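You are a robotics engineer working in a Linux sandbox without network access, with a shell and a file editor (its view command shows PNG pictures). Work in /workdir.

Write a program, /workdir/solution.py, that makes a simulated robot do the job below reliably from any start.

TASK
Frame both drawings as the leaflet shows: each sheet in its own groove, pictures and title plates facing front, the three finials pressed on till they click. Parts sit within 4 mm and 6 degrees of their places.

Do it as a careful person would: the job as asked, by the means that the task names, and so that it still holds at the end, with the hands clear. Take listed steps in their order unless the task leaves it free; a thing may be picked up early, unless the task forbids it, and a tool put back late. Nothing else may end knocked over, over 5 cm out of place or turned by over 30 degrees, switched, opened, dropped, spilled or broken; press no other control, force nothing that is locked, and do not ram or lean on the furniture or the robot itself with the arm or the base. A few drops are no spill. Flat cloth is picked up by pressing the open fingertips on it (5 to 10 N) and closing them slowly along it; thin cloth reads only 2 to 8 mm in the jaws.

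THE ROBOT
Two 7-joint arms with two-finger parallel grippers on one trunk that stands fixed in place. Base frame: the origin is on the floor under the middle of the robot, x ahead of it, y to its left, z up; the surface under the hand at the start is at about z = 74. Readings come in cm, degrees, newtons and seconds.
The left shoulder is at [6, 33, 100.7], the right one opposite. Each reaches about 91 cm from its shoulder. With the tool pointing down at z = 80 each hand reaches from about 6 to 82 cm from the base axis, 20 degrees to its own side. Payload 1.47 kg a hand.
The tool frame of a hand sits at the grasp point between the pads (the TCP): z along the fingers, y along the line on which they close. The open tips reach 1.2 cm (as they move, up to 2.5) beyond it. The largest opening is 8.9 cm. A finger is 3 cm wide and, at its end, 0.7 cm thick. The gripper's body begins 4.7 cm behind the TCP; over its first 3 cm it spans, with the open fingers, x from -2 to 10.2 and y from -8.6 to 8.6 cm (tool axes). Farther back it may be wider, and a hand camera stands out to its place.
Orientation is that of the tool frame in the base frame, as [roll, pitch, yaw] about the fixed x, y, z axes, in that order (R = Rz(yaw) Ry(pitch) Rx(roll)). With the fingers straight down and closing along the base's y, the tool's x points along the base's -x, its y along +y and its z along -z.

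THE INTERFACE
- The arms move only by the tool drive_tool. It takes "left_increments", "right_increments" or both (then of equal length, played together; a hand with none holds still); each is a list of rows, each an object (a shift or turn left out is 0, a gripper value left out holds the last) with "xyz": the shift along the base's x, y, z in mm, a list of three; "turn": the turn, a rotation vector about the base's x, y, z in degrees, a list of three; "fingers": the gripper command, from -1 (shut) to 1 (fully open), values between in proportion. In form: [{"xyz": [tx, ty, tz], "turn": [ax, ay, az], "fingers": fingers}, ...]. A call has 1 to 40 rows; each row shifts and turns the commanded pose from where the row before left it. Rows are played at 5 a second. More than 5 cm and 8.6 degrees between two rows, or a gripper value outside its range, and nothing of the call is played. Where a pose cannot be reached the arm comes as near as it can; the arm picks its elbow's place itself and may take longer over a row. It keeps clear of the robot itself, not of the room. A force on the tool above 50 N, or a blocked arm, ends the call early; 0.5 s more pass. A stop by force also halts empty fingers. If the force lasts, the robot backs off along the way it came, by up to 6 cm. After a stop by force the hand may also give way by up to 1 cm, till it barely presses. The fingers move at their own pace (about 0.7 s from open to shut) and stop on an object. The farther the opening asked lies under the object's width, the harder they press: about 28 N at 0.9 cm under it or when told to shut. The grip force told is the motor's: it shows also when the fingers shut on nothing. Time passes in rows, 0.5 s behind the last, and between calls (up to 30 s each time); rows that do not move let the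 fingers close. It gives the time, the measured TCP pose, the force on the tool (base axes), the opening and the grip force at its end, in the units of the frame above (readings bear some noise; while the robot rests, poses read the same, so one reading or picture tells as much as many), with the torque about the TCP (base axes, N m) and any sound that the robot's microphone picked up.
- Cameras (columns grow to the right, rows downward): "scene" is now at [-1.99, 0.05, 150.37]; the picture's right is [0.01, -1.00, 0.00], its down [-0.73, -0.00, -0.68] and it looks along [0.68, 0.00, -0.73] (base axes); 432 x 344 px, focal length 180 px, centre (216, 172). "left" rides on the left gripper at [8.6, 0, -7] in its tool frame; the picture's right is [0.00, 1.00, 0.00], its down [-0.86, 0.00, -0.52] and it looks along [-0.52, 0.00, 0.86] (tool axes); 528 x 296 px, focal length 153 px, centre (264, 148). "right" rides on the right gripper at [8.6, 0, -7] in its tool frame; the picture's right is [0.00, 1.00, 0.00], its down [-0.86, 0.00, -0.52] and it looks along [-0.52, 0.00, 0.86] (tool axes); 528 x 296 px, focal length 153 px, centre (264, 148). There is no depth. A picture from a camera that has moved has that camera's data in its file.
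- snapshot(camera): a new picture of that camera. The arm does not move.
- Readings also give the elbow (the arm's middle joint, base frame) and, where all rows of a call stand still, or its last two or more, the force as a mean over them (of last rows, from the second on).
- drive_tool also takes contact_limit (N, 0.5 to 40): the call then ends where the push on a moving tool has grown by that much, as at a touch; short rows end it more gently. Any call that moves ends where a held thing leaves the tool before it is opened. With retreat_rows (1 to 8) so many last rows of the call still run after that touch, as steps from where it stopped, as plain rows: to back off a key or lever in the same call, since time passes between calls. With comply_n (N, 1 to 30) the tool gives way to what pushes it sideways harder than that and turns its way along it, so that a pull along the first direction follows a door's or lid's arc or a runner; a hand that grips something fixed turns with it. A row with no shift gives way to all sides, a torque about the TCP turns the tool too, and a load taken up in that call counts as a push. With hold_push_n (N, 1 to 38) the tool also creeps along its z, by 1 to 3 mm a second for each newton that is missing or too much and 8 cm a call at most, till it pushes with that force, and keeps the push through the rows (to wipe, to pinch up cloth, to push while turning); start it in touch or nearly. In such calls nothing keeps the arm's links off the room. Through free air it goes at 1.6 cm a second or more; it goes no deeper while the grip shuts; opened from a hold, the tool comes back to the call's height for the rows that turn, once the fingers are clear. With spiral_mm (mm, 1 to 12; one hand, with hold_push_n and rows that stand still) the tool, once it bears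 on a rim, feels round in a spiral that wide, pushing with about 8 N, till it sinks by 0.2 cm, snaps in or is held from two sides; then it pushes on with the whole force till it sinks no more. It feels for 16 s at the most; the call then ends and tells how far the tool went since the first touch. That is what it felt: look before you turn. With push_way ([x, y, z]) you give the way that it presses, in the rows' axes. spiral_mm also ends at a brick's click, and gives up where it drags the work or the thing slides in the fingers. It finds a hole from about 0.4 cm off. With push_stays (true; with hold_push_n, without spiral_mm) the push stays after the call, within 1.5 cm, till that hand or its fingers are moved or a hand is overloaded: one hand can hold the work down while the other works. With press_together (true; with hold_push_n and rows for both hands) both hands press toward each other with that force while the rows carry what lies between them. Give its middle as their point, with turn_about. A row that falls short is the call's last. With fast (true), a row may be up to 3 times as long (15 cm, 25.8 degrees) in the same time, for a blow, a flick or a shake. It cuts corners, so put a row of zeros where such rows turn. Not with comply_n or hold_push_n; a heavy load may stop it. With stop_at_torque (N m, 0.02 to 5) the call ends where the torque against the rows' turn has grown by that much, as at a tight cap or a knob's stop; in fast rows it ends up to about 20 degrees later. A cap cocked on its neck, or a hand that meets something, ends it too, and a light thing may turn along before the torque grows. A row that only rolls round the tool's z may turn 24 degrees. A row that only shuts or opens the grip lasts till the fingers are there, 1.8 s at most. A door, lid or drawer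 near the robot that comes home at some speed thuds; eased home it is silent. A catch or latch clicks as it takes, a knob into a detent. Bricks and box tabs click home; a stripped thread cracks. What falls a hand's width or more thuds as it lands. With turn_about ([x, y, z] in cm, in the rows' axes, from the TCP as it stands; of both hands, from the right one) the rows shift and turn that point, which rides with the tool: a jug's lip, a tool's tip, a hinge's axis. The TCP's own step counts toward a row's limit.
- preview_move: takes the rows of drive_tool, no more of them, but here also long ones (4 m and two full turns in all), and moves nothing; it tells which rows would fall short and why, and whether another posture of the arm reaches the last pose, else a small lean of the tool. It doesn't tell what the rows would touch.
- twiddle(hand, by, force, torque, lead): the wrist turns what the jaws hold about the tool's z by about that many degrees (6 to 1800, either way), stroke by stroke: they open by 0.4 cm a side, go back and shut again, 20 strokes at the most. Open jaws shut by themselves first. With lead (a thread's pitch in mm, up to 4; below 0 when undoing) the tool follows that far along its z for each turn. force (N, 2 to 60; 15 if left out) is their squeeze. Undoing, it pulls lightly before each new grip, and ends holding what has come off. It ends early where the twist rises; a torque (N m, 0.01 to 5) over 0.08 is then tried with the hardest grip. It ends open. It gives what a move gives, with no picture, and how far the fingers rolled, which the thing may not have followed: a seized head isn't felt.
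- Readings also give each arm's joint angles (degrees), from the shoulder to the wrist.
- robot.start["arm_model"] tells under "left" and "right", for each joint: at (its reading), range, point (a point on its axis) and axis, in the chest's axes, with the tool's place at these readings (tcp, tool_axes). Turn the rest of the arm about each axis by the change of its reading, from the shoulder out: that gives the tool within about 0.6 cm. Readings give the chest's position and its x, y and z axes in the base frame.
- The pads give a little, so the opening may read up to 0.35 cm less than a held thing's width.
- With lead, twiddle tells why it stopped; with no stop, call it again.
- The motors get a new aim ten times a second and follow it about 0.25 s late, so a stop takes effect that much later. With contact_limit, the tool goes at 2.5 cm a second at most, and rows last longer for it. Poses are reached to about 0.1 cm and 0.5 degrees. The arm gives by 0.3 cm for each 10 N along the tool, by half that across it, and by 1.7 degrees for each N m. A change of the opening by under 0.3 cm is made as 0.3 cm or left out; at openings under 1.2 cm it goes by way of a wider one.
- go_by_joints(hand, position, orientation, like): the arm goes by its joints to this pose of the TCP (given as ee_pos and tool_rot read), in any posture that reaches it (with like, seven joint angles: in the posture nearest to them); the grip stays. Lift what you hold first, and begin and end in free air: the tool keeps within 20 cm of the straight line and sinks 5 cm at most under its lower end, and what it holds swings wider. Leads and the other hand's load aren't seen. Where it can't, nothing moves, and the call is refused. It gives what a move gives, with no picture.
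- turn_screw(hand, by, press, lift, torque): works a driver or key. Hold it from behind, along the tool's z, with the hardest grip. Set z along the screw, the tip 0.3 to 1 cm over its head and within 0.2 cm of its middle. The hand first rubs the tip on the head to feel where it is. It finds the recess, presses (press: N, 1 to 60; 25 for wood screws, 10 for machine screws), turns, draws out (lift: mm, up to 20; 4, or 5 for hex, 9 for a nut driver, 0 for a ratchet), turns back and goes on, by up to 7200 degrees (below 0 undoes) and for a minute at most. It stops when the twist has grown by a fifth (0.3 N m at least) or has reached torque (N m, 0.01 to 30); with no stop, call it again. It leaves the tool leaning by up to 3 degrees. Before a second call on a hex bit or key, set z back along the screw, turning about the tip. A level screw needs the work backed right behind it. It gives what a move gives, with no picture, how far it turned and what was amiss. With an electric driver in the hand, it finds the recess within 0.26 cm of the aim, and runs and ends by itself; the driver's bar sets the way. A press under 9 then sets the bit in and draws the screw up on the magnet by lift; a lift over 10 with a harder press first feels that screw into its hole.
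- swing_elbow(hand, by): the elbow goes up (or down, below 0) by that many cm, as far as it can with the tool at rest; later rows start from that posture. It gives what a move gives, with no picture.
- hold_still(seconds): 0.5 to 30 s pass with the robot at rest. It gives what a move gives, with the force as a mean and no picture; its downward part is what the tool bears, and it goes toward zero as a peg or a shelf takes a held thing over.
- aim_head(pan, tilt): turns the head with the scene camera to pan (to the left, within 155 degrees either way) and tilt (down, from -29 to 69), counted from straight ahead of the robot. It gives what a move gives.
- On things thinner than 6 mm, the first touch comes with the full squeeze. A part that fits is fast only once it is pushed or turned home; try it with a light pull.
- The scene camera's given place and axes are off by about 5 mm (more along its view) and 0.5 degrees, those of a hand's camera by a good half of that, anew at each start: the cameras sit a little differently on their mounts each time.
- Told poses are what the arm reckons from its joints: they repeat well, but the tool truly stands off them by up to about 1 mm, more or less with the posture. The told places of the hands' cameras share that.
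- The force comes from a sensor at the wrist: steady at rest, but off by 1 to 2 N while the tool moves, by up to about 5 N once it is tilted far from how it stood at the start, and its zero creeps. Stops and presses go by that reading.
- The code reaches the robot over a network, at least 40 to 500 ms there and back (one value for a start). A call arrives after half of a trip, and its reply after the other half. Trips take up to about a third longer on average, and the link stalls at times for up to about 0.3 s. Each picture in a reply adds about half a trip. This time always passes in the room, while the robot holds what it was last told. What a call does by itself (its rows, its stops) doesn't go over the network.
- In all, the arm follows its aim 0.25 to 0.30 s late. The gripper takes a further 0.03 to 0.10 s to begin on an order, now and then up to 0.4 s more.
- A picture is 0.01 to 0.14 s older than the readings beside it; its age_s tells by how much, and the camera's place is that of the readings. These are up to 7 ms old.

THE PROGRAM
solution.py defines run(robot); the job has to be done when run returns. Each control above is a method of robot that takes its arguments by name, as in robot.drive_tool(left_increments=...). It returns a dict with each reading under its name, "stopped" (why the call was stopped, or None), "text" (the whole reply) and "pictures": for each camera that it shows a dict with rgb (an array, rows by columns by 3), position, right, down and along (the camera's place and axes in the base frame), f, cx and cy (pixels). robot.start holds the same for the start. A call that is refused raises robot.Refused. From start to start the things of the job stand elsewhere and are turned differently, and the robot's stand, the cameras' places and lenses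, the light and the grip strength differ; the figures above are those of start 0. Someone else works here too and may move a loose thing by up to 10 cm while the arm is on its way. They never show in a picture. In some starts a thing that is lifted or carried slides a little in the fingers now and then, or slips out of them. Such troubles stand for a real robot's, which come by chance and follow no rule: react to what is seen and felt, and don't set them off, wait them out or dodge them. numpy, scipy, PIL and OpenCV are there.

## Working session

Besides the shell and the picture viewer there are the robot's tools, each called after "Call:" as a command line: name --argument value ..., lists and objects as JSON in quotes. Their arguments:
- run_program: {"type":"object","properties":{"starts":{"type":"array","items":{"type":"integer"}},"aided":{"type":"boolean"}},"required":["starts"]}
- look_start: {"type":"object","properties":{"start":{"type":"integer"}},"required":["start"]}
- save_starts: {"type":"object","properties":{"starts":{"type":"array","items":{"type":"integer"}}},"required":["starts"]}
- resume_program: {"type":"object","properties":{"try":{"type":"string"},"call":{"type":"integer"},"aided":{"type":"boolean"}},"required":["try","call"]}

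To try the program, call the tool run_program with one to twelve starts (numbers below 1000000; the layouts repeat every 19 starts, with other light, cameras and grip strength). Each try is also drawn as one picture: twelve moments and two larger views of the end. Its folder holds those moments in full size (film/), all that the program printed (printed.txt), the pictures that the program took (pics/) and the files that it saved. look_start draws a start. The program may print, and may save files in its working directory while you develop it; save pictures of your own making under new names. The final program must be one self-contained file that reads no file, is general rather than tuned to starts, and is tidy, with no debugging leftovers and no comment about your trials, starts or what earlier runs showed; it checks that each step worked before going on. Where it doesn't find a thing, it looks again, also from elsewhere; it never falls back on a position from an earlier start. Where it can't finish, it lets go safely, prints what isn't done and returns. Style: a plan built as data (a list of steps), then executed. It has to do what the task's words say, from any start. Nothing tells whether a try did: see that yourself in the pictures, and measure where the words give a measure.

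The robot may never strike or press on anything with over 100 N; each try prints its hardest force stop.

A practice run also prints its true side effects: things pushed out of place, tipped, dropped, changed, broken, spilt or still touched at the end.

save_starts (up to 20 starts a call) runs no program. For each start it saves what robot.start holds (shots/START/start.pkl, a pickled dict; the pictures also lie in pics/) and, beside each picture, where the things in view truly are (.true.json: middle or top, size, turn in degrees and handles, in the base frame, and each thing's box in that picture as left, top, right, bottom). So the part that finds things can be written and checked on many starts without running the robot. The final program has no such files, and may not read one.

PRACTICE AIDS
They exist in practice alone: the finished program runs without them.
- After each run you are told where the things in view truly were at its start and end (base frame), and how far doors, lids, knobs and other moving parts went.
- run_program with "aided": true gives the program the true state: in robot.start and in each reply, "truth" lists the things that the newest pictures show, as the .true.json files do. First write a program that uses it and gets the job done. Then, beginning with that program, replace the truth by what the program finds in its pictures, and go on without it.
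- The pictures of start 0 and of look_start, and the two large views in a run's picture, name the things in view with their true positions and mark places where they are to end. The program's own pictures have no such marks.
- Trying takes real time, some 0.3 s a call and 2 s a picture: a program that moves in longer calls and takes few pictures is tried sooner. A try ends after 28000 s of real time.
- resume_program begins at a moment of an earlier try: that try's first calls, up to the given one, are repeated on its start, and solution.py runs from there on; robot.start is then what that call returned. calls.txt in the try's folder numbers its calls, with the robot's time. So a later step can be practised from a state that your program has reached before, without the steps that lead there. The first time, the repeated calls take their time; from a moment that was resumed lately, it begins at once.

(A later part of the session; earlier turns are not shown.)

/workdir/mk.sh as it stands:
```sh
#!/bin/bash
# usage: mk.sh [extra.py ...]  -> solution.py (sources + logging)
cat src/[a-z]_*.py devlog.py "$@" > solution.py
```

```bash
cd /workdir && cat runs/026_start12/printed.txt | cut -c1-250; grep -n "STEP fit the right pane" -A45 runs/026_start12/log.txt | cut -c1-170; echo; grep -n "STEP fit the right pane" -A22 runs/026_start7/log.txt | cut -c1-170
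```

```text
set the plinth ready: the plinth is not where it was
fit the right pane: the right pane could not be gripped
fit the right pane: the right pane could not be gripped
fit the top rail: the right rack is not where it was
fit the top rail: the right hand fell short of [49. -3. 97.]
fit the right finial: the right hand fell short of [ 57. -30.  84.]
fit the right finial: the right finial is not where it was
fit the left finial: the left finial is not where it was
fit the middle finial: the middle finial is not where it was
fit the middle finial: the middle finial is not to be found
The frame is built.
calls 430 views 138 cpu 85
382:STEP fit the right pane c240
383- choose_carry right cost 2.4 hold 0 w 0.3 cam -89 lean 0 -> -89 0 False [0.1s]
384-   c241 t424.9 drive l n14 [34.1, 42.25, 110.08] F [0.6, 0.5, 0.7] op 2.21  
385-   c242 t426.3 go_by l n0 [33.99, 42.03, 109.98] F [0.4, 0.7, 0.3] op 2.21  
386-   c243 t429.8 drive r n11 [60.44, -39.95, 93.45] F [0.4, -0.2, 0.1] op 2.15  
387-   c244 view 76 right
388- anchor right rack share 0.70 len 219 at [ 62.01 -34.1   75.84] 0.6  [0.1s]
389- presence right pane 0.56 [0.0s]
390-   c245 t431.4 drive r n3 [60.55, -39.97, 92.24] F [0.3, -0.1, -0.1] op 2.15  
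391-   c246 t434.2 drive r n10 [60.62, -40.1, 87.42] F [1.6, -0.2, 0.8] op 2.15  
392-   c247 t439.9 drive r n1 [60.86, -40.11, 88.01] F [1.2, -0.3, 7.2] op 1.45  
393-   c248 t441.4 drive r n1 [60.88, -40.11, 88.01] F [0.4, -0.2, -0.1] op 2.15  
394-   c249 t442.5 drive r n2 [60.61, -39.95, 92.46] F [0.5, -0.4, -0.2] op 2.15  
395- REGAIN
396-   c250 t445.2 drive r n10 [33.86, -42.01, 110.0] F [0.4, -0.2, -0.3] op 2.15  
397-   c251 view 77 scene
398- find_stand left rack True [61.96 28.08 75.8 ] 0.1 [0.6s]
399- find_stand right rack True [ 62.01 -34.1   75.84] 0.6 [0.7s]
400- find_stand plinth True [51.89 -2.98 76.4 ] -88.9 [0.3s]
401-   c252 t451.5 drive r n15 [53.5, -40.1, 100.0] F [0.1, 0.0, -0.5] op 8.88  
402-   c253 view 78 right
403-   c254 t454.2 drive r n9 [50.55, -39.62, 100.01] F [0.4, -0.1, -0.2] op 8.88  
404-   c255 view 79 right
405-   c256 t457.0 drive r n9 [50.99, -36.17, 100.04] F [0.3, -0.3, -0.2] op 8.88  
406-   c257 view 80 right
407- presence right pane 0.62 [0.0s]
408- choose_carry right cost 8.4 hold 0 w 0.3 cam -89 lean 15 -> -89 15 False [0.1s]
409-   c258 t460.1 drive r n7 [60.46, -40.42, 93.41] F [0.1, -0.2, -0.2] op 2.15  
410-   c259 view 81 right
411- anchor right rack share 0.66 len 274 at [ 61.95 -34.14  75.86] 0.6  [0.1s]
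412- presence right pane 0.87 [0.0s]
413-   c260 t461.8 drive r n3 [60.4, -40.42, 92.18] F [0.3, -0.4, 0.0] op 2.15  
414-   c261 t464.5 drive r n10 [60.56, -40.47, 87.41] F [1.2, -0.3, 1.0] op 2.21  
415-   c262 t470.2 drive r n1 [60.7, -40.41, 87.56] F [3.0, -0.2, 1.7] op 1.65  
416-   c263 t471.3 drive r n1 [60.48, -40.45, 87.33] F [0.5, -0.4, 0.0] op 2.24  
417-   c264 t472.4 drive r n2 [60.41, -40.45, 93.3] F [0.5, -0.5, -0.7] op 2.24  
418- REGAIN
419-   c265 t475.1 drive r n10 [33.92, -41.99, 110.1] F [0.6, -0.2, -0.4] op 2.24  
420-   c266 view 82 scene
421- find_stand left rack True [61.96 28.08 75.8 ] 0.1 [0.6s]
422- find_stand right rack True [ 61.95 -34.14  75.86] 0.6 [0.7s]
423- find_stand plinth True [51.89 -2.98 76.4 ] -88.9 [0.3s]
424-FAILED fit the right pane
425-STEP fit the top rail c266
426- choose_carry right cost 6.8 hold 0 w 3.2 cam 1 lean 0 -> -89 0 False [0.1s]
427-   c267 t481.2 drive r n15 [61.89, -24.18, 82.76] F [0.4, -0.4, 0.0] op 5.25  

395:STEP fit the right pane c244
396- choose_carry right cost 2.4 hold 0 w 0.3 cam -93 lean 0 -> -89 0 False [0.1s]
397-   c245 t453.2 drive l n14 [34.03, 42.13, 110.01] F [0.2, 0.3, 0.4] op 2.2  
398-   c246 t456.2 drive r n11 [59.25, -41.34, 93.37] F [-0.6, 0.4, 0.0] op 2.2  
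399-   c247 view 74 right
400- anchor right rack share 0.85 len 220 at [ 61.11 -35.52  75.85] -3.0  [0.1s]
401- presence right pane 0.78 [0.0s]
402-   c248 t458.3 drive r n3 [59.28, -41.44, 92.16] F [-0.4, 0.4, -0.5] op 2.2  
403-   c249 t461.1 drive r n10 [59.33, -41.43, 87.4] F [-0.1, -0.1, -0.5] op 2.2  
404-   c250 t462.4 drive r n1 [59.31, -41.43, 87.39] F [-0.3, 0.1, -0.3] op 0.28  
405-   c251 t463.9 drive r n3 [59.26, -41.43, 89.42] F [-0.3, 0.2, -1.0] op 0.28  
406-   c252 t466.0 drive r n16 [59.07, -40.69, 109.35] F [-0.9, 0.2, -0.1] op 0.0 stopped in row 6 (right hand): the held thing thud
407- !insert: the right hand lost what it held
408- REGAIN
409-   c253 t468.6 drive r n9 [33.99, -41.97, 109.88] F [-0.6, 0.2, -0.4] op 0.0  
410-   c254 view 75 scene
411- find_stand left rack True [61.9  28.05 75.82] -0.1 [0.6s]
412- find_stand right rack True [ 61.11 -35.52  75.85] -3.0 [0.6s]
413- find_stand plinth True [51.33 -3.46 76.42] -88.7 [0.3s]
414-   c255 t475.2 drive r n15 [52.13, -40.74, 100.05] F [-0.3, 0.1, -0.3] op 8.88  
415-   c256 view 76 right
416-   c257 t478.3 drive r n9 [49.13, -40.21, 100.0] F [-0.5, 0.4, -0.2] op 8.88  
417-   c258 view 77 right
```

```bash
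cd /workdir && ./mk.sh && ./py -c "import ast;ast.parse(open('solution.py').read())" && cat sumlog.py
```

```text
import sys,re,glob
for d in sorted(glob.glob(f'/workdir/runs/{sys.argv[1]}*')):
    L=open(d+'/log.txt').read(); o=[]
    for blk in L.split('STEP ')[1:]:
        name=blk.split('\n')[0]; name=re.sub(r' c\d+$','',name).replace('fit the ','').replace('left ','l').replace('right ','r').replace('middle ','m').replace('press the ','P').replace(' home','').replace('title ','')
        n=len(re.findall(r'^   c',blk,re.M)); pk=len(re.findall('stopped in row \d+ \(\w+ hand\): the force',blk))
        sl=[float(x) for x in re.findall(r'measure .*? moved in tool \[\s*\S+\s+\S+\s+(\S+)',blk)]
        o.append(f"{name[:6]}:{n}"+(f'/p{pk}' if pk else '')+(f'/s{max(sl):.1f}' if sl and max(sl)>0.3 else '')+('/DROP' if 'held thing' in blk else '')+('/R' if 'REGAIN' in blk else '')+('/FAIL' if 'FAILED' in blk else ''))
    print(d.split('/')[-1],' '.join(o))
```

Call:
run_program --starts '[20,21,22,23,24,25,26,27,28,29,35,36]' --aided true

```text
start 20: the program ran to its end; ended at 664 s after 388 calls; force stops 0; side effects: none; picture: runs/027_start20/film.png
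truly, at the start (base frame, cm): frame plinth middle [64.6, -6.8, 75.2], turned -65.0 degrees; end post middle [64.0, 19.0, 82.9], turned -90.0 degrees; middle post middle [64.0, 13.2, 82.9], turned -90.0 degrees; end post middle [64.0, -33.0, 82.9], turned 90.0 degrees; glazing pane middle [60.5, 29.0, 81.1], turned -90.0 degrees; window mount middle [55.8, 29.0, 81.2], turned -90.0 degrees; pot study middle [51.5, 29.0, 81.1], turned -90.0 degrees; backing board middle [65.0, 29.0, 81.1], turned -90.0 degrees; gold title plate middle [51.5, 19.0, 76.4], turned -90.0 degrees; glazing pane middle [60.5, -43.0, 81.1], turned -90.0 degrees; window mount middle [55.8, -43.0, 81.2], turned -90.0 degrees; leaf study middle [51.5, -43.0, 81.1], turned -90.0 degrees; backing board middle [65.0, -43.0, 81.1], turned -90.0 degrees; silver title plate middle [51.5, -33.0, 76.4], turned -90.0 degrees; top rail middle [62.0, -27.1, 77.2], turned 0.0 degrees; finial middle [57.0, 19.0, 77.3], turned -90.0 degrees
truly, at the end (base frame, cm): frame plinth middle [52.0, -7.0, 75.2], turned -90.0 degrees; end post middle [53.3, 5.2, 83.5], turned -90.0 degrees; middle post middle [53.3, -7.0, 83.5], turned -90.0 degrees; end post middle [53.4, -19.2, 83.5], turned 91.0 degrees; glazing pane middle [52.4, -0.9, 83.2], turned -90.0 degrees; window mount middle [53.1, -0.9, 83.2], turned -90.0 degrees; pot study middle [53.6, -0.9, 83.2], turned -90.0 degrees; backing board middle [54.3, -0.9, 83.2], turned -90.0 degrees; gold title plate middle [48.9, -1.0, 76.8], turned -90.0 degrees; glazing pane middle [52.4, -13.2, 83.2], turned -90.0 degrees; window mount middle [53.1, -13.1, 83.2], turned -90.0 degrees; leaf study middle [53.7, -13.1, 83.2], turned -90.0 degrees; backing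 board middle [54.3, -13.1, 83.2], turned -90.0 degrees; silver title plate middle [51.5, -33.0, 76.4], turned -90.0 degrees; top rail middle [53.4, -7.0, 90.6], turned -90.0 degrees; finial middle [53.3, 5.2, 92.7], turned -137.0 degrees
fit the right title plate: the right title plate cannot be taken as it lies
fit the right title plate: the right title plate cannot be taken as it lies
fit the right title plate: the right title plate cannot be taken as it lies
Not done: fit the right title plate; take the hands clear
calls 388 views 102 cpu 44

start 21: the program ran to its end; ended at 971 s after 472 calls; force stops 0; side effects: none; picture: runs/027_start21/film.png
truly, at the start (base frame, cm): frame plinth middle [57.7, -1.2, 75.2], turned -174.0 degrees; end post middle [64.0, 29.0, 82.9], turned -90.0 degrees; middle post middle [64.0, 23.2, 82.9], turned -90.0 degrees; end post middle [64.0, -23.0, 82.9], turned 90.0 degrees; glazing pane middle [60.5, 39.0, 81.1], turned -90.0 degrees; window mount middle [55.8, 39.0, 81.2], turned -90.0 degrees; pot study middle [51.5, 39.0, 81.1], turned -90.0 degrees; backing board middle [65.0, 39.0, 81.1], turned -90.0 degrees; gold title plate middle [51.5, 29.0, 76.4], turned -90.0 degrees; glazing pane middle [60.5, -33.0, 81.1], turned -90.0 degrees; window mount middle [55.8, -33.0, 81.2], turned -90.0 degrees; leaf study middle [51.5, -33.0, 81.1], turned -90.0 degrees; backing board middle [65.0, -33.0, 81.1], turned -90.0 degrees; silver title plate middle [51.5, -23.0, 76.4], turned -90.0 degrees; top rail middle [62.0, -17.1, 77.2], turned 0.0 degrees; finial middle [57.0, 29.0, 77.3], turned -90.0 degrees
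truly, at the end (base frame, cm): frame plinth middle [51.8, 2.8, 75.2], turned -95.0 degrees; end post middle [54.4, 14.9, 83.5], turned -95.0 degrees; middle post middle [53.2, 2.7, 83.5], turned -95.0 degrees; end post middle [52.1, -9.4, 83.5], turned 85.0 degrees; glazing pane middle [52.9, 8.9, 83.2], turned -96.0 degrees; window mount middle [53.5, 8.9, 83.2], turned -96.0 degrees; pot study middle [54.1, 8.8, 83.2], turned -96.0 degrees; gold title plate middle [49.3, 9.2, 76.8], turned -96.0 degrees; glazing pane middle [51.7, -3.3, 83.2], turned -95.0 degrees; window mount middle [52.4, -3.4, 83.2], turned -95.0 degrees; leaf study middle [53.0, -3.4, 83.2], turned -95.0 degrees; silver title plate middle [48.1, -2.9, 76.8], turned -95.0 degrees; top rail middle [53.3, 2.7, 90.6], turned 85.0 degrees; finial middle [53.2, 2.7, 92.7], turned -65.0 degrees
set the plinth ready: the plinth is not where it was
set the plinth ready: the plinth could not be gripped
set the plinth ready: the plinth is not where it was
The frame is built.
calls 472 views 114 cpu 47

start 22: the program ran to its end; ended at 375 s after 170 calls; force stops 0; side effects: none; picture: runs/027_start22/film.png
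truly, at the start (base frame, cm): frame plinth middle [63.2, 10.7, 75.2], turned 164.0 degrees; end post middle [68.3, 35.9, 82.9], turned -91.0 degrees; middle post middle [68.2, 30.1, 82.9], turned -91.0 degrees; end post middle [72.7, -30.2, 76.9], turned 133.0 degrees; glazing pane middle [65.0, 46.0, 81.1], turned -91.0 degrees; window mount middle [60.4, 46.1, 81.2], turned -91.0 degrees; pot study middle [56.0, 46.2, 81.1], turned -91.0 degrees; backing board middle [69.5, 45.9, 81.1], turned -91.0 degrees; gold title plate middle [55.8, 36.2, 76.4], turned -91.0 degrees; glazing pane middle [65.5, -28.0, 81.1], turned -90.0 degrees; window mount middle [60.8, -28.0, 81.2], turned -90.0 degrees; leaf study middle [56.5, -28.0, 81.1], turned -90.0 degrees; backing board middle [69.7, -28.0, 81.1], turned -90.0 degrees; silver title plate middle [56.5, -18.0, 76.4], turned -90.0 degrees; top rail middle [67.0, -12.1, 77.2], turned 0.0 degrees; finial middle [61.3, 36.1, 77.3], turned -91.0 degrees
truly, at the end (base frame, cm): frame plinth middle [54.2, 8.9, 75.2], turned -91.0 degrees; end post middle [56.0, 21.0, 83.5], turned -91.0 degrees; middle post middle [55.6, 8.8, 83.5], turned -91.0 degrees; end post middle [55.3, -3.4, 83.5], turned 88.0 degrees; glazing pane middle [65.0, 46.0, 81.1], turned -91.0 degrees; window mount middle [60.4, 46.1, 81.2], turned -91.0 degrees; pot study middle [56.0, 46.2, 81.1], turned -91.0 degrees; backing board middle [77.5, 65.8, 75.1], turned 82.0 degrees; gold title plate middle [55.8, 36.2, 76.4], turned -91.0 degrees; glazing pane middle [65.5, -28.0, 81.1], turned -90.0 degrees; window mount middle [60.8, -28.0, 81.2], turned -90.0 degrees; leaf study middle [56.5, -28.0, 81.1], turned -90.0 degrees; backing board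 middle [56.4, 2.7, 83.2], turned -92.0 degrees; silver title plate middle [56.5, -18.0, 76.4], turned -90.0 degrees; top rail middle [67.0, -12.1, 77.2], turned 0.0 degrees
fit the left backing: the left hand lost what it held
fit the left backing: the left backing cannot be taken as it lies
fit the left backing: the left backing cannot be taken as it lies
fit the left backing: the left backing cannot be taken as it lies
Not done: fit the left backing; fit the left drawing; fit the right drawing; fit the left mount; fit the right mount; fit the left pane; fit the right pane; fit the top rail; fit the right finial; fit the left finial; fit the middle finial; fit the left title plate; fit the right title plate; take the hands clear
calls 170 views 53 cpu 57

start 23: the program ran to its end; ended at 954 s after 508 calls; force stops 0; side effects: none; picture: runs/027_start23/film.png
truly, at the start (base frame, cm): frame plinth middle [63.1, 2.8, 75.2], turned -90.0 degrees; end post middle [73.1, 57.3, 75.8], turned -98.0 degrees; middle post middle [69.0, 23.2, 82.9], turned -90.0 degrees; end post middle [68.7, -23.3, 82.9], turned 90.0 degrees; glazing pane middle [65.5, 39.0, 81.1], turned -90.0 degrees; window mount middle [60.8, 39.0, 81.2], turned -90.0 degrees; pot study middle [56.5, 39.0, 81.1], turned -90.0 degrees; backing board middle [70.0, 39.0, 81.1], turned -90.0 degrees; gold title plate middle [56.5, 29.0, 76.4], turned -90.0 degrees; glazing pane middle [65.1, -33.3, 81.1], turned -90.0 degrees; window mount middle [60.4, -33.2, 81.2], turned -90.0 degrees; leaf study middle [56.1, -33.2, 81.1], turned -90.0 degrees; backing board middle [69.6, -33.3, 81.1], turned -90.0 degrees; silver title plate middle [56.2, -23.2, 76.4], turned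 -90.0 degrees; top rail middle [66.7, -17.4, 77.2], turned 0.0 degrees; finial middle [62.0, 29.0, 77.3], turned -90.0 degrees
truly, at the end (base frame, cm): frame plinth middle [54.0, 2.9, 75.2], turned -90.0 degrees; end post middle [55.4, 15.1, 83.5], turned -90.0 degrees; middle post middle [55.5, 2.9, 83.5], turned -90.0 degrees; end post middle [55.5, -9.3, 83.5], turned 90.0 degrees; glazing pane middle [54.6, 9.1, 83.2], turned -90.0 degrees; window mount middle [55.1, 9.1, 83.2], turned -90.0 degrees; pot study middle [55.8, 9.1, 83.2], turned -90.0 degrees; backing board middle [56.4, 9.1, 83.2], turned -90.0 degrees; gold title plate middle [50.9, 8.9, 76.8], turned -90.0 degrees; glazing pane middle [54.6, -3.1, 83.2], turned -90.0 degrees; window mount middle [55.2, -3.1, 83.2], turned -90.0 degrees; leaf study middle [55.8, -3.1, 83.2], turned -90.0 degrees; backing board middle [56.4, -3.1, 83.2], turned -90.0 degrees; silver title plate middle [50.9, -3.2, 76.8], turned -90.0 degrees; top rail middle [55.6, 2.9, 90.6], turned -90.0 degrees; finial middle [55.4, 15.1, 92.7], turned -90.0 degrees
The frame is built.
calls 508 views 119 cpu 152

start 24: the program ran to its end; ended at 788 s after 430 calls; force stops 0; side effects: none; picture: runs/027_start24/film.png
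truly, at the start (base frame, cm): frame plinth middle [57.9, 0.1, 75.2], turned 167.0 degrees; end post middle [64.0, 24.0, 82.9], turned -90.0 degrees; middle post middle [64.0, 18.2, 82.9], turned -90.0 degrees; end post middle [62.8, -28.6, 82.9], turned 94.0 degrees; glazing pane middle [60.5, 34.0, 81.1], turned -90.0 degrees; window mount middle [55.8, 34.0, 81.2], turned -90.0 degrees; pot study middle [51.5, 34.0, 81.1], turned -90.0 degrees; backing board middle [65.0, 34.0, 81.1], turned -90.0 degrees; gold title plate middle [51.5, 24.0, 76.4], turned -90.0 degrees; glazing pane middle [60.1, -38.8, 81.1], turned -86.0 degrees; window mount middle [55.5, -39.2, 81.2], turned -86.0 degrees; leaf study middle [51.2, -39.5, 81.1], turned -86.0 degrees; backing board middle [64.6, -38.5, 81.1], turned -86.0 degrees; silver title plate middle [50.4, -29.6, 76.4], turned -86.0 degrees; top rail middle [60.4, -22.9, 77.2], turned 4.0 degrees; finial middle [57.0, 24.0, 77.3], turned -90.0 degrees
truly, at the end (base frame, cm): frame plinth middle [51.4, -2.1, 75.2], turned -92.0 degrees; end post middle [53.1, 10.0, 83.5], turned -92.0 degrees; middle post middle [52.8, -2.1, 83.5], turned -91.0 degrees; end post middle [52.5, -14.3, 83.5], turned 88.0 degrees; glazing pane middle [52.1, 4.0, 83.2], turned -92.0 degrees; window mount middle [52.6, 4.0, 83.2], turned -92.0 degrees; pot study middle [53.3, 4.0, 83.2], turned -92.0 degrees; gold title plate middle [48.4, 4.1, 76.8], turned -92.0 degrees; glazing pane middle [51.7, -8.1, 83.2], turned -92.0 degrees; window mount middle [52.3, -8.2, 83.2], turned -92.0 degrees; leaf study middle [53.0, -8.2, 83.2], turned -92.0 degrees; silver title plate middle [48.1, -8.1, 76.8], turned -92.0 degrees; top rail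 middle [52.9, -2.2, 90.6], turned -92.0 degrees; finial middle [53.1, 10.0, 92.7], turned -122.0 degrees; finial middle [52.8, -2.1, 92.7], turned -77.0 degrees; finial middle [52.5, -14.3, 92.7], turned -76.0 degrees
The frame is built.
calls 430 views 106 cpu 39

start 25: the program ran to its end; ended at 882 s after 545 calls; force stops 0; side effects: none; picture: runs/027_start25/film.png
truly, at the start (base frame, cm): frame plinth middle [65.2, 1.5, 75.2], turned -150.0 degrees; end post middle [69.0, 29.0, 82.9], turned -90.0 degrees; middle post middle [69.0, 23.2, 82.9], turned -90.0 degrees; end post middle [69.0, -23.0, 82.9], turned 90.0 degrees; glazing pane middle [65.5, 39.0, 81.1], turned -90.0 degrees; window mount middle [60.8, 39.0, 81.2], turned -90.0 degrees; pot study middle [56.5, 39.0, 81.1], turned -90.0 degrees; backing board middle [70.0, 39.0, 81.1], turned -90.0 degrees; gold title plate middle [56.5, 29.0, 76.4], turned -90.0 degrees; glazing pane middle [65.5, -33.0, 81.1], turned -90.0 degrees; window mount middle [60.8, -33.0, 81.2], turned -90.0 degrees; leaf study middle [56.5, -33.0, 81.1], turned -90.0 degrees; backing board middle [70.0, -33.0, 81.1], turned -90.0 degrees; silver title plate middle [56.5, -23.0, 76.4], turned -90.0 degrees; top rail middle [67.0, -17.1, 77.2], turned 0.0 degrees; finial middle [60.1, 28.1, 76.7], turned 89.0 degrees
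truly, at the end (base frame, cm): frame plinth middle [54.0, 3.0, 75.2], turned -92.0 degrees; end post middle [55.9, 15.1, 83.5], turned -93.0 degrees; middle post middle [55.4, 2.9, 83.5], turned -93.0 degrees; end post middle [54.9, -9.3, 83.5], turned 88.0 degrees; glazing pane middle [54.7, 9.1, 83.2], turned -92.0 degrees; window mount middle [55.4, 9.1, 83.2], turned -92.0 degrees; pot study middle [56.0, 9.0, 83.2], turned -92.0 degrees; backing board middle [56.6, 9.0, 83.2], turned -92.0 degrees; gold title plate middle [51.2, 9.3, 76.8], turned -93.0 degrees; glazing pane middle [54.2, -3.0, 83.2], turned -92.0 degrees; window mount middle [54.8, -3.0, 83.2], turned -92.0 degrees; leaf study middle [55.5, -3.1, 83.2], turned -92.0 degrees; backing board middle [56.1, -3.1, 83.2], turned -92.0 degrees; silver title plate middle [50.6, -2.9, 76.8], turned -92.0 degrees; top rail middle [55.5, 3.0, 90.6], turned -92.0 degrees; finial middle [55.9, 15.1, 92.7], turned 68.0 degrees
fit the left finial: the left finial cannot be taken as it lies
fit the left finial: the left finial cannot be taken as it lies
fit the right title plate: the right title plate does not go in
The frame is built.
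calls 545 views 119 cpu 113

start 26: the program ran to its end; ended at 730 s after 440 calls; force stops 0; side effects: none; picture: runs/027_start26/film.png
truly, at the start (base frame, cm): frame plinth middle [57.2, -3.0, 75.2], turned -26.0 degrees; end post middle [64.0, 24.0, 82.9], turned -90.0 degrees; middle post middle [64.0, 18.2, 82.9], turned -90.0 degrees; end post middle [63.3, -31.7, 82.9], turned 87.0 degrees; glazing pane middle [60.5, 34.0, 81.1], turned -90.0 degrees; window mount middle [55.8, 34.0, 81.2], turned -90.0 degrees; pot study middle [51.5, 34.0, 81.1], turned -90.0 degrees; backing board middle [65.0, 34.0, 81.1], turned -90.0 degrees; gold title plate middle [51.5, 24.0, 76.4], turned -90.0 degrees; glazing pane middle [59.2, -41.5, 81.1], turned -93.0 degrees; window mount middle [54.6, -41.2, 81.2], turned -93.0 degrees; leaf study middle [50.3, -41.0, 81.1], turned -93.0 degrees; backing board middle [63.7, -41.7, 81.1], turned -93.0 degrees; silver title plate middle [50.8, -31.0, 76.4], turned -93.0 degrees; top rail middle [61.6, -25.7, 77.2], turned -3.0 degrees; finial middle [57.0, 24.0, 77.3], turned -90.0 degrees
truly, at the end (base frame, cm): frame plinth middle [51.3, -3.8, 75.2], turned -89.0 degrees; end post middle [52.5, 8.4, 83.5], turned -88.0 degrees; middle post middle [52.7, -3.8, 83.5], turned -89.0 degrees; end post middle [53.0, -16.0, 83.5], turned 92.0 degrees; glazing pane middle [51.7, 2.3, 83.2], turned -89.0 degrees; window mount middle [52.3, 2.3, 83.2], turned -89.0 degrees; pot study middle [52.9, 2.3, 83.2], turned -89.0 degrees; gold title plate middle [48.1, 2.2, 76.8], turned -89.0 degrees; glazing pane middle [51.9, -9.9, 83.2], turned -89.0 degrees; window mount middle [52.5, -9.9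, 83.2], turned -89.0 degrees; leaf study middle [53.2, -9.8, 83.2], turned -89.0 degrees; silver title plate middle [48.3, -9.9, 76.8], turned -89.0 degrees; top rail middle [52.7, -3.8, 90.6], turned -89.0 degrees; finial middle [52.5, 8.4, 92.7], turned -134.0 degrees; finial middle [52.7, -3.8, 92.7], turned -89.0 degrees; finial middle [53.0, -16.0, 92.7], turned -90.0 degrees
The frame is built.
calls 440 views 107 cpu 35

start 27: the program ran to its end; ended at 749 s after 415 calls; force stops 0; side effects: none; picture: runs/027_start27/film.png
truly, at the start (base frame, cm): frame plinth middle [68.9, -17.1, 75.2], turned -3.0 degrees; end post middle [74.0, 19.0, 82.9], turned -90.0 degrees; middle post middle [74.0, 13.2, 82.9], turned -90.0 degrees; end post middle [74.0, -33.0, 82.9], turned 90.0 degrees; glazing pane middle [70.5, 29.0, 81.1], turned -90.0 degrees; window mount middle [65.8, 29.0, 81.2], turned -90.0 degrees; pot study middle [61.5, 29.0, 81.1], turned -90.0 degrees; backing board middle [75.0, 29.0, 81.1], turned -90.0 degrees; gold title plate middle [61.5, 19.0, 76.4], turned -90.0 degrees; glazing pane middle [70.5, -43.0, 81.1], turned -90.0 degrees; window mount middle [65.8, -43.0, 81.2], turned -90.0 degrees; leaf study middle [61.5, -43.0, 81.1], turned -90.0 degrees; backing board middle [75.0, -43.0, 81.1], turned -90.0 degrees; silver title plate middle [61.5, -33.0, 76.4], turned -90.0 degrees; top rail middle [72.0, -27.1, 77.2], turned 0.0 degrees; finial middle [67.0, 19.0, 77.3], turned -90.0 degrees
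truly, at the end (base frame, cm): frame plinth middle [54.1, -6.7, 75.2], turned -89.0 degrees; end post middle [55.4, 5.5, 83.5], turned -89.0 degrees; middle post middle [55.5, -6.7, 83.5], turned -90.0 degrees; end post middle [55.7, -18.9, 83.5], turned 91.0 degrees; glazing pane middle [54.5, -0.7, 83.2], turned -89.0 degrees; window mount middle [55.1, -0.5, 83.2], turned -89.0 degrees; pot study middle [55.7, -0.6, 83.2], turned -89.0 degrees; gold title plate middle [50.9, -0.6, 76.8], turned -89.0 degrees; glazing pane middle [54.7, -12.7, 83.2], turned -89.0 degrees; window mount middle [55.3, -12.8, 83.2], turned -89.0 degrees; leaf study middle [56.0, -12.8, 83.2], turned -89.0 degrees; silver title plate middle [51.1, -12.9, 76.8], turned -89.0 degrees; top rail middle [55.5, -6.7, 90.6], turned -89.0 degrees; finial middle [55.4, 5.5, 92.7], turned -134.0 degrees; finial middle [55.5, -6.7, 92.7], turned -90.0 degrees; finial middle [55.7, -18.9, 92.7], turned -89.0 degrees
The frame is built.
calls 415 views 106 cpu 40

start 28: the program ran to its end; ended at 743 s after 437 calls; force stops 0; side effects: none; picture: runs/027_start28/film.png
truly, at the start (base frame, cm): frame plinth middle [61.3, 0.5, 75.2], turned -178.0 degrees; end post middle [68.4, 24.0, 82.9], turned -92.0 degrees; middle post middle [68.2, 18.2, 82.9], turned -92.0 degrees; end post middle [61.6, -45.2, 82.5], turned -78.0 degrees; glazing pane middle [65.4, 34.1, 81.1], turned -92.0 degrees; window mount middle [60.7, 34.3, 81.2], turned -92.0 degrees; pot study middle [56.4, 34.5, 81.1], turned -92.0 degrees; backing board middle [69.8, 33.9, 81.1], turned -92.0 degrees; gold title plate middle [55.9, 24.5, 76.4], turned -92.0 degrees; glazing pane middle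 [65.5, -38.0, 81.1], turned -90.0 degrees; window mount middle [61.0, -37.9, 81.2], turned -90.0 degrees; leaf study middle [56.5, -38.0, 81.1], turned -90.0 degrees; backing board middle [70.0, -38.0, 81.1], turned -90.0 degrees; silver title plate middle [56.5, -28.0, 76.4], turned -90.0 degrees; top rail middle [67.0, -22.1, 77.2], turned 0.0 degrees; finial middle [61.6, 22.3, 76.7], turned -37.0 degrees
truly, at the end (base frame, cm): frame plinth middle [54.1, -1.9, 75.2], turned -92.0 degrees; end post middle [56.0, 10.3, 83.5], turned -93.0 degrees; middle post middle [55.5, -1.9, 83.5], turned -92.0 degrees; end post middle [55.0, -14.1, 83.5], turned 88.0 degrees; glazing pane middle [54.8, 4.3, 83.2], turned -92.0 degrees; window mount middle [55.4, 4.2, 83.2], turned -92.0 degrees; pot study middle [56.0, 4.2, 83.2], turned -92.0 degrees; gold title plate middle [51.2, 4.4, 76.8], turned -92.0 degrees; glazing pane middle [54.3, -7.9, 83.2], turned -92.0 degrees; window mount middle [54.9, -8.0, 83.2], turned -92.0 degrees; leaf study middle [55.5, -8.0, 83.2], turned -92.0 degrees; silver title plate middle [50.7, -7.8, 76.8], turned -92.0 degrees; top rail middle [55.5, -1.9, 90.6], turned -92.0 degrees; finial middle [56.0, 10.3, 92.7], turned -59.0 degrees; finial middle [55.5, -1.9, 92.7], turned -93.0 degrees; finial middle [55.0, -14.1, 92.7], turned -77.0 degrees
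The frame is built.
calls 437 views 111 cpu 57

start 29: the program ran to its end; ended at 967 s after 488 calls; force stops 0; side effects: none; picture: runs/027_start29/film.png
truly, at the start (base frame, cm): frame plinth middle [66.5, 3.8, 75.2], turned 101.0 degrees; end post middle [68.6, 30.5, 82.9], turned -91.0 degrees; middle post middle [68.6, 24.7, 82.9], turned -91.0 degrees; end post middle [69.0, -23.0, 82.9], turned 90.0 degrees; glazing pane middle [65.3, 40.6, 81.1], turned -91.0 degrees; window mount middle [60.6, 40.7, 81.2], turned -91.0 degrees; pot study middle [56.3, 40.7, 81.1], turned -91.0 degrees; backing board middle [69.8, 40.5, 81.1], turned -91.0 degrees; gold title plate middle [56.1, 30.7, 76.4], turned -91.0 degrees; glazing pane middle [65.5, -33.0, 81.1], turned -90.0 degrees; window mount middle [60.8, -33.0, 81.2], turned -90.0 degrees; leaf study middle [56.5, -33.0, 81.1], turned -90.0 degrees; backing board middle [70.0, -33.0, 81.1], turned -90.0 degrees; silver title plate middle [56.5, -23.0, 76.4], turned -90.0 degrees; top rail middle [67.0, -17.1, 77.2], turned 0.0 degrees; finial middle [63.0, 30.2, 76.7], turned -9.0 degrees
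truly, at the end (base frame, cm): frame plinth middle [52.6, 3.6, 75.2], turned -94.0 degrees; end post middle [54.9, 15.7, 83.5], turned -95.0 degrees; middle post middle [54.0, 3.6, 83.5], turned -94.0 degrees; end post middle [53.1, -8.6, 83.5], turned 85.0 degrees; glazing pane middle [53.5, 9.7, 83.2], turned -94.0 degrees; window mount middle [54.2, 9.6, 83.2], turned -94.0 degrees; pot study middle [54.8, 9.6, 83.2], turned -94.0 degrees; gold title plate middle [50.0, 10.0, 76.8], turned -95.0 degrees; glazing pane middle [52.6, -2.4, 83.2], turned -95.0 degrees; window mount middle [53.2, -2.6, 83.2], turned -95.0 degrees; leaf study middle [53.9, -2.6, 83.2], turned -95.0 degrees; silver title plate middle [49.1, -2.2, 76.8], turned -95.0 degrees; top rail middle [54.0, 3.6, 90.6], turned -94.0 degrees; finial middle [54.0, 3.6, 92.7], turned -95.0 degrees
set the plinth ready: the plinth is not where it was
set the plinth ready: the plinth is not where it was
The frame is built.
calls 488 views 126 cpu 182

start 35: the program ran to its end; ended at 705 s after 408 calls; force stops 0; side effects: none; picture: runs/027_start35/film.png
truly, at the start (base frame, cm): frame plinth middle [58.6, -7.4, 75.2], turned -145.0 degrees; end post middle [64.1, 20.7, 82.9], turned -89.0 degrees; middle post middle [64.2, 14.9, 82.9], turned -89.0 degrees; end post middle [64.0, -33.0, 82.9], turned 90.0 degrees; glazing pane middle [60.5, 30.6, 81.1], turned -89.0 degrees; window mount middle [55.8, 30.5, 81.2], turned -89.0 degrees; pot study middle [51.5, 30.5, 81.1], turned -89.0 degrees; backing board middle [65.0, 30.7, 81.1], turned -89.0 degrees; gold title plate middle [51.6, 20.5, 76.4], turned -89.0 degrees; glazing pane middle [60.5, -43.0, 81.1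], turned -90.0 degrees; window mount middle [55.8, -43.0, 81.2], turned -90.0 degrees; leaf study middle [51.5, -43.0, 81.1], turned -90.0 degrees; backing board middle [65.0, -43.0, 81.1], turned -90.0 degrees; silver title plate middle [51.5, -33.0, 76.4], turned -90.0 degrees; top rail middle [62.0, -27.1, 77.2], turned 0.0 degrees; finial middle [58.7, 22.8, 76.7], turned 40.0 degrees
truly, at the end (base frame, cm): frame plinth middle [51.9, -6.3, 75.2], turned -91.0 degrees; end post middle [53.5, 5.9, 83.5], turned -91.0 degrees; middle post middle [53.3, -6.3, 83.5], turned -90.0 degrees; end post middle [53.0, -18.5, 83.5], turned 90.0 degrees; glazing pane middle [52.4, -0.2, 83.2], turned -91.0 degrees; window mount middle [53.0, -0.1, 83.2], turned -91.0 degrees; pot study middle [53.6, -0.2, 83.2], turned -91.0 degrees; backing board middle [54.3, -0.2, 83.2], turned -91.0 degrees; gold title plate middle [48.8, -0.1, 76.8], turned -91.0 degrees; glazing pane middle [52.2, -12.5, 83.2], turned -92.0 degrees; window mount middle [52.8, -12.4, 83.2], turned -92.0 degrees; leaf study middle [53.4, -12.5, 83.2], turned -92.0 degrees; backing board middle [54.1, -12.4, 83.2], turned -92.0 degrees; silver title plate middle [51.5, -33.0, 76.4], turned -90.0 degrees; top rail middle [53.3, -6.3, 90.6], turned -91.0 degrees; finial middle [53.3, -6.3, 92.7], turned 126.0 degrees
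fit the right title plate: the right title plate cannot be taken as it lies
fit the right title plate: the right title plate cannot be taken as it lies
fit the right title plate: the right title plate cannot be taken as it lies
Not done: fit the right title plate; take the hands clear
calls 408 views 108 cpu 70

start 36: the program ran to its end; ended at 501 s after 133 calls; force stops 0; side effects: none; picture: runs/027_start36/film.png
truly, at the start (base frame, cm): frame plinth middle [67.4, -5.2, 75.2], turned 44.0 degrees; end post middle [69.0, 19.0, 82.9], turned -90.0 degrees; middle post middle [69.0, 13.2, 82.9], turned -90.0 degrees; end post middle [68.9, -33.1, 82.9], turned 92.0 degrees; glazing pane middle [65.5, 29.0, 81.1], turned -90.0 degrees; window mount middle [60.8, 29.0, 81.2], turned -90.0 degrees; pot study middle [56.5, 29.0, 81.1], turned -90.0 degrees; backing board middle [70.0, 29.0, 81.1], turned -90.0 degrees; gold title plate middle [56.5, 19.0, 76.4], turned -90.0 degrees; glazing pane middle [65.7, -43.1, 81.1], turned -88.0 degrees; window mount middle [61.0, -43.3, 81.2], turned -88.0 degrees; leaf study middle [56.7, -43.4, 81.1], turned -88.0 degrees; backing board middle [70.2, -43.0, 81.1], turned -88.0 degrees; silver title plate middle [56.4, -33.4, 76.4], turned -88.0 degrees; top rail middle [66.7, -27.2, 77.2], turned 2.0 degrees; finial middle [62.0, 19.0, 77.3], turned -90.0 degrees
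truly, at the end (base frame, cm): frame plinth middle [54.3, -7.3, 75.2], turned -89.0 degrees; end post middle [55.4, 4.9, 83.5], turned -89.0 degrees; middle post middle [62.1, -3.7, 75.1], turned -9.0 degrees; end post middle [67.4, -12.6, 75.1], turned -75.0 degrees; glazing pane middle [65.5, 29.0, 81.1], turned -90.0 degrees; window mount middle [60.8, 29.0, 81.2], turned -90.0 degrees; pot study middle [56.5, 29.0, 81.1], turned -90.0 degrees; backing board middle [70.0, 29.0, 81.1], turned -90.0 degrees; gold title plate middle [56.5, 19.0, 76.4], turned -90.0 degrees; glazing pane middle [65.7, -43.1, 81.1], turned -88.0 degrees; window mount middle [61.0, -43.3, 81.2], turned -88.0 degrees; leaf study middle [56.7, -43.4, 81.1], turned -88.0 degrees; backing board middle [70.2, -43.0, 81.1], turned -88.0 degrees; silver title plate middle [56.4, -33.4, 76.4], turned -88.0 degrees; top rail middle [66.7, -27.3, 77.2], turned 2.0 degrees; finial middle [62.0, 19.0, 77.3], turned -90.0 degrees
fit the right post: the right hand lost what it held
fit the right post: the right post cannot be taken as it lies
fit the middle post: the left hand lost what it held
fit the middle post: the middle post cannot be taken as it lies
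fit the right post: the right post cannot be taken as it lies
fit the middle post: the middle post cannot be taken as it lies
fit the right post: the right post cannot be taken as it lies
fit the middle post: the middle post cannot be taken as it lies
Not done: fit the right post; fit the middle post; fit the left backing; fit the right backing; fit the left drawing; fit the right drawing; fit the left mount; fit the right mount; fit the left pane; fit the right pane; fit the top rail; fit the right finial; fit the left finial; fit the middle finial; fit the left title plate; fit the right title plate; take the hands clear
calls 133 views 41 cpu 283
```

```bash
cd /workdir && python3 sumlog.py 027 2>/dev/null; grep -n "STEP fit the left post" -A120 runs/027_start36/log.txt | cut -c1-190
```

```text
027_start20 find t:23 set th:10 lpost:22/p1 rpost:21/p1 mpost:21/p1 lbacki:20/p1 rbacki:21/p1 ldrawi:22 rdrawi:21 lmount:21 rmount:21 lpane:21 rpane:22 top ra:19 rfinia:27/p2 lfinia:28/p2 mfinia:27/p2 lplate:19 rplate:2/FAIL rplate:0/FAIL rplate:0/FAIL
027_start21 find t:23 set th:40/p3/DROP/R lpost:20/p1 rpost:34/p5 mpost:24/p2 lbacki:20/p1 rbacki:21/p1 ldrawi:21 rdrawi:21 lmount:22 rmount:21 lpane:21 rpane:25/p1 top ra:19 rfinia:28/p2 lfinia:27/p2 mfinia:26/p2 lplate:34/p5 rplate:23/p1 take t:2
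027_start22 find t:23 set th:11 lpost:20/p1 rpost:43/p2/s0.3 mpost:21/p1 lbacki:21/DROP/R/FAIL rbacki:20/p1 lbacki:6/FAIL lbacki:5/FAIL
027_start23 find t:23 set th:9 lpost:43/p2 rpost:25/p2 mpost:21/p1 lbacki:20/p1 rbacki:21/p1 ldrawi:22 rdrawi:21 lmount:21 rmount:22 lpane:21 rpane:21 top ra:19 rfinia:27/p2 lfinia:28/p1 mfinia:46/p3 lplate:79/p18 rplate:17 take t:2
027_start24 find t:23 set th:10 lpost:28/p3 rpost:24/p2 mpost:21/p1 lbacki:20/p1 rbacki:21/p1 ldrawi:22 rdrawi:21 lmount:21 rmount:22 lpane:21 rpane:21 top ra:19 rfinia:27/p2 lfinia:28/p2 mfinia:26/p2 lplate:34/p5 rplate:20/p1 take t:1
027_start25 find t:23 set th:10 lpost:20/p1 rpost:22/p1 mpost:27/p3 lbacki:20/p1 rbacki:21/p1 ldrawi:21 rdrawi:21 lmount:21 rmount:22 lpane:22 rpane:21 top ra:19 rfinia:26/p2 lfinia:6/FAIL mfinia:28/p2 lfinia:6/FAIL lfinia:32/p2 lplate:51/p11 rplate:104/p3/R take t:2
027_start26 find t:23 set th:9 lpost:22/p1 rpost:21/p1 mpost:21/p1 lbacki:20/p1 rbacki:21/p1 ldrawi:22 rdrawi:21 lmount:21 rmount:22 lpane:21 rpane:21 top ra:19 rfinia:28/p2 lfinia:29/p2 mfinia:26/p2 lplate:28/p4 rplate:43/p7 take t:2
027_start27 find t:25 set th:11 lpost:22/p1 rpost:21/p1 mpost:21/p1 lbacki:20/p1 rbacki:22/p1 ldrawi:22 rdrawi:21 lmount:21 rmount:22 lpane:25/p1 rpane:21 top ra:18 rfinia:28/p1 lfinia:29/p2 mfinia:26/p2 lplate:17 rplate:21 take t:2
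027_start28 find t:23 set th:10 lpost:20/p1 rpost:28/p1 mpost:22/p1 lbacki:20/p1 rbacki:21/p1 ldrawi:21 rdrawi:21 lmount:22 rmount:21 lpane:21 rpane:22 top ra:19 rfinia:29/p2 lfinia:32/p2 mfinia:28/p2 lplate:29/p4/s0.7 rplate:26/p2 take t:2
027_start29 find t:23 set th:36/p1/DROP/R lpost:20/p1 rpost:22/p1 mpost:21/p1 lbacki:20/p1 rbacki:21/p1 ldrawi:21 rdrawi:21 lmount:22 rmount:22 lpane:24/p1 rpane:21/s0.9 top ra:19 rfinia:61/p4 lfinia:47/p3 mfinia:26/p2 lplate:20/p1 rplate:19 take t:2
027_start35 find t:23 set th:19 lpost:21/p1 rpost:21/p1 mpost:21/p1 lbacki:20/p1 rbacki:21/p1 ldrawi:21 rdrawi:21/s0.9 lmount:22 rmount:21 lpane:21 rpane:22 top ra:19 rfinia:27/p2 lfinia:31/p1 mfinia:36/p1 lplate:19 rplate:2/FAIL rplate:0/FAIL rplate:0/FAIL
027_start36 find t:24 set th:11 lpost:27/p3 rpost:23/DROP/R/FAIL mpost:22/DROP/R/FAIL rpost:7/FAIL mpost:6/FAIL rpost:7/FAIL mpost:6/FAIL
70:STEP fit the left post c35
71- choose_carry left cost 2.4 hold 0 w 3.0 cam 90 lean 0 -> 91 0 False [0.1s]
72-   c36 t93.1 drive r n16 [34.05, -42.24, 110.14] F [0.2, 0.0, -0.2] op 6.24  
73-   c37 t97.0 drive l n15 [69.04, 18.98, 94.55] F [0.4, 0.2, 0.5] op 5.2  
74-   c38 view 14 left
75- anchor left rack share 0.71 len 345 at [67.02 23.02 75.8 ] 0.3  [0.1s]
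76- presence left post 0.94 [0.0s]
77-   c39 t98.7 drive l n3 [69.03, 19.11, 93.26] F [0.2, 0.1, 0.3] op 5.2  
78-   c40 t101.8 drive l n12 [68.98, 18.98, 87.59] F [0.1, 0.0, 0.5] op 5.2  
79-   c41 t103.1 drive l n1 [69.0, 18.99, 87.64] F [0.6, 0.1, 0.4] op 2.99  
80-   c42 t104.4 drive l n3 [69.04, 18.97, 89.63] F [0.0, 0.1, -0.5] op 2.99  
81-   c43 t107.9 drive l n14 [55.6, 4.87, 93.03] F [-0.3, 0.0, -0.4] op 2.99  
82-   c44 view 15 left
83- anchor plinth share 0.84 len 48 at [54.41 -7.42 76.4 ] -88.6 err [ 0.11 -0.12  0.  ] yaw 0.4 tilt 0 [0.0s]
84-   c45 view 16 scene
85- measure left post moved in tool [-0.03  0.01  0.24  0.02 -0.24  0.  ] over seat [-0.    0.11  4.6   0.09 -0.4 ] err [ 0.12 -0.03  0.1 ] yaw -0.1 tilt 1 [0.3s]
86-   c46 t110.2 drive l n3 [55.49, 4.8, 90.95] F [0.1, 0.0, -0.4] op 2.99  
87-   c47 t111.0 drive l n1 [55.5, 4.79, 90.96] F [-0.2, -0.2, -0.4] op 2.99  
88-   c48 view 17 left
89- anchor plinth share 0.88 len 43 at [54.42 -7.42 76.4 ] -88.6 err [ 0.12 -0.12  0.  ] yaw 0.4 tilt 0 [0.0s]
90-   c49 view 18 scene
91- measure left post moved in tool [-0.01 -0.   -0.01 -0.02 -0.24 -0.01] over seat [ 0.03 -0.01  2.55  0.   -0.14] err [ 0.01 -0.1   0.05] yaw 0.4 tilt 0 [0.2s]
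92-   c50 t112.8 drive l n2 [55.49, 4.79, 90.21] F [0.3, 0.0, -0.4] op 2.99  
93-   c51 t114.6 drive l n8 [55.53, 4.8, 89.67] F [-0.2, 0.2, -0.5] op 2.99 stopped in row 6 (left hand): the force on th 
94-   c52 t115.5 drive l n1 [55.52, 4.8, 90.43] F [0.0, 0.3, -0.7] op 2.99  
95-   c53 t116.6 drive l n2 [55.5, 4.79, 90.29] F [0.1, 0.0, -0.5] op 2.99  
96-   c54 t118.3 drive l n8 [55.62, 4.86, 89.74] F [-0.1, 0.3, 0.1] op 2.99 stopped in row 5 (left hand): the force on th 
97-   c55 t119.2 drive l n1 [55.57, 4.89, 90.37] F [0.1, -0.1, -0.8] op 2.99  
98-   c56 t120.3 drive l n2 [55.44, 4.7, 90.26] F [0.0, 0.2, -0.7] op 2.99  
99-   c57 t122.6 drive l n8 [55.35, 4.79, 88.75] F [2.6, 0.5, 0.0] op 2.99  
100-   c58 t124.3 drive l n6 [55.41, 4.76, 88.53] F [0.8, 0.4, 0.9] op 2.99 stopped in row 5 (left hand): the force on th 
101- insert left post height 0.12 [0.6s]
102-   c59 t125.4 drive l n1 [55.28, 4.8, 88.5] F [0.0, 0.0, -0.1] op 5.2  
103-   c60 t126.7 drive l n3 [55.28, 4.83, 90.01] F [-0.1, 0.5, 0.2] op 5.2  
104-   c61 t128.0 drive l n3 [55.29, 4.79, 95.02] F [0.0, 0.2, -0.1] op 5.2  
105-   c62 view 19 left
106- anchor plinth share 0.83 len 102 at [54.41 -7.46 76.39] -88.4 err [ 0.11 -0.16 -0.01] yaw 0.6 tilt 0 [0.1s]
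107- presence left post 0.77 [0.0s]
108-DONE fit the left post
109-STEP fit the right post c62
110- choose_carry right cost 0.1 hold 0 w 3.0 cam -89 lean 0 -> -88 0 False [0.2s]
111-   c63 t132.2 drive l n14 [33.91, 42.03, 110.0] F [0.0, -0.2, -0.1] op 5.2  
112-   c64 t135.7 drive r n13 [69.07, -33.45, 94.65] F [-0.2, -0.1, 0.1] op 5.24  
113-   c65 view 20 right
114- anchor right rack share 0.70 len 365 at [ 67.09 -37.21  75.86] 1.5  [0.1s]
115- presence right post 0.94 [0.0s]
116-   c66 t137.3 drive r n3 [69.04, -33.39, 93.4] F [0.0, -0.1, 0.1] op 5.24  
117-   c67 t140.5 drive r n12 [69.06, -33.15, 87.62] F [-0.1, -0.1, 0.0] op 5.24  
118-   c68 t142.5 drive r n1 [69.05, -33.14, 87.63] F [0.0, -0.1, 0.2] op 2.99  
119-   c69 t143.8 drive r n3 [68.99, -33.15, 89.59] F [-0.1, -0.2, -0.7] op 2.99  
120-   c70 t145.9 drive r n9 [57.95, -21.56, 95.58] F [-0.1, 0.0, 0.5] op 0.0 stopped in row 7 (right hand): the held thing 
121- !insert: the right hand lost what it held
122- REGAIN
123-   c71 t149.0 drive r n11 [33.98, -41.95, 109.99] F [0.1, -0.2, 0.0] op 0.0  
124-   c72 view 21 scene
125- find_stand left rack True [67.02 23.02 75.8 ] 0.3 [0.8s]
126- find_stand right rack True [ 67.09 -37.21  75.86] 1.5 [0.7s]
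127- find_stand plinth True [54.41 -7.46 76.39] -88.4 [0.3s]
128-   c73 t155.2 drive r n15 [50.89, -21.58, 100.05] F [-0.1, 0.0, 0.0] op 8.87  
129-   c74 view 22 right
130-   c75 t157.9 drive r n9 [47.96, -21.1, 100.04] F [-0.1, -0.3, 0.0] op 8.87  
131-   c76 view 23 right
132-   c77 t160.7 drive r n9 [48.39, -17.69, 100.07] F [0.0, -0.1, -0.1] op 8.87  
133-   c78 view 24 right
134- presence right post 0.16 [0.0s]
135- presence right post 0.23 [0.0s]
136- best_way_round right post 0.86 [ 67.64 -12.72  75.06] up [-0.94  0.35 -0.  ] [0.1s]
137- hunt right post 0.86 [ 67.64 -12.72  75.06] up [-0.94  0.35 -0.  ] [3.9s]
138-   c79 t167.5 drive r n9 [67.57, -15.57, 87.02] F [0.0, 0.0, 0.2] op 8.87  
139-   c80 view 25 right
140-   c81 t171.5 drive r n15 [61.78, -12.76, 85.95] F [-0.2, 0.0, -0.1] op 8.87  
141-   c82 view 26 right
142- best_way_round right post 0.81 [ 67.54 -12.77  75.23] up [ 0.32  0.95 -0.  ] [0.1s]
143- stripes None [0.0s]
144- stripes 0.09085636725127459 [0.0s]
145- stripes None [0.0s]
146- stripes None [0.0s]
147- inspect right post True err [ 0.14 -0.17  0.13] yaw -98.3 tilt 90 [0.3s]
148- !choose_carry: the right post cannot be taken as it lies
149-   c83 t207.6 drive r n40 [43.47, -31.9, 101.52] F [-0.1, -0.1, -0.1] op 8.87  
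150-   c84 t212.1 drive r n22 [34.75, -40.98, 108.94] F [-0.1, 0.4, 0.3] op 8.87  
151-   c85 t217.8 go_by r n0 [33.99, -42.06, 110.02] F [0.0, -0.3, 0.1] op 8.87  
152-FAILED fit the right post
153-STEP fit the middle post c85
154- choose_carry left cost 4.3 hold 0 w 3.0 cam 90 lean 0 -> 92 0 False [1.7s]
155-   c86 t223.4 drive l n16 [69.0, 13.16, 94.52] F [0.4, -0.4, 0.2] op 5.24  
156-   c87 view 27 left
157- anchor left rack share 0.78 len 215 at [67.   22.96 75.8 ] 0.3  [0.1s]
158- presence middle post 0.95 [0.0s]
159-   c88 t225.0 drive l n3 [68.99, 13.1, 93.32] F [0.3, -0.2, 0.1] op 5.2  
160-   c89 t228.1 drive l n12 [69.01, 13.2, 87.49] F [0.0, -0.5, 0.2] op 5.2  
161-   c90 t229.4 drive l n1 [69.02, 13.19, 87.53] F [-0.1, -0.3, 0.4] op 2.99  
162-   c91 t230.7 drive l n3 [69.02, 13.19, 89.6] F [0.0, -0.1, -0.5] op 2.99  
163-   c92 t232.8 drive l n10 [58.95, -2.49, 93.52] F [0.5, -0.1, 0.2] op 0.0 stopped in row 7 (left hand): the held thing  
164- !insert: the left hand lost what it held
165- REGAIN
166-   c93 t236.7 drive l n16 [33.98, 42.03, 109.97] F [0.3, -0.3, 0.0] op 0.0  
167-   c94 t238.0 go_by l n0 [34.02, 42.02, 110.0] F [0.4, -0.2, -0.1] op 0.0  
168-   c95 view 28 scene
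169- find_stand left rack True [67.   22.96 75.8 ] 0.3 [0.7s]
170- find_stand right rack True [ 67.09 -37.21  75.86] 1.5 [0.7s]
171- find_stand plinth True [54.41 -7.46 76.39] -88.4 [0.3s]
172-   c96 t244.5 drive l n16 [51.92, -2.48, 99.99] F [0.0, -0.4, 0.1] op 8.87  
173-   c97 view 29 left
174-   c98 t247.2 drive l n9 [48.91, -2.97, 99.96] F [0.2, -0.1, 0.5] op 8.87  
175-   c99 view 30 left
176-   c100 t249.9 drive l n9 [49.39, -6.39, 99.96] F [0.5, -0.4, 0.1] op 8.87  
177-   c101 view 31 left
178- presence middle post 0.04 [0.0s]
179- presence middle post 0.20 [0.1s]
180- best_way_round middle post 0.87 [62.17 -3.76 75.09] up [-1.  0. -0.] [0.2s]
181- hunt middle post 0.87 [62.17 -3.76 75.09] up [-1.  0. -0.] [3.9s]
182-   c102 t257.2 drive l n11 [64.58, -2.35, 86.94] F [0.1, -0.2, 0.0] op 8.87  
183-   c103 view 32 left
184-   c104 t261.9 drive l n18 [62.15, -6.58, 86.93] F [0.3, -0.4, -0.2] op 8.87  
185-   c105 view 33 left
186- best_way_round middle post 0.78 [62.09 -3.76 74.54] up [0.   1.   0.01] [0.2s]
187- inspect middle post True err [-0.01 -0.06 -0.56] yaw 1.1 tilt 90 [0.6s]
188- !choose_carry: the middle post cannot be taken as it lies
189-   c106 t298.0 drive l n26 [34.03, 41.98, 109.97] F [0.1, -0.4, -0.1] op 8.87  
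190-   c107 t299.6 go_by l n0 [34.03, 41.96, 109.98] F [0.3, -0.3, 0.2] op 8.87  
```

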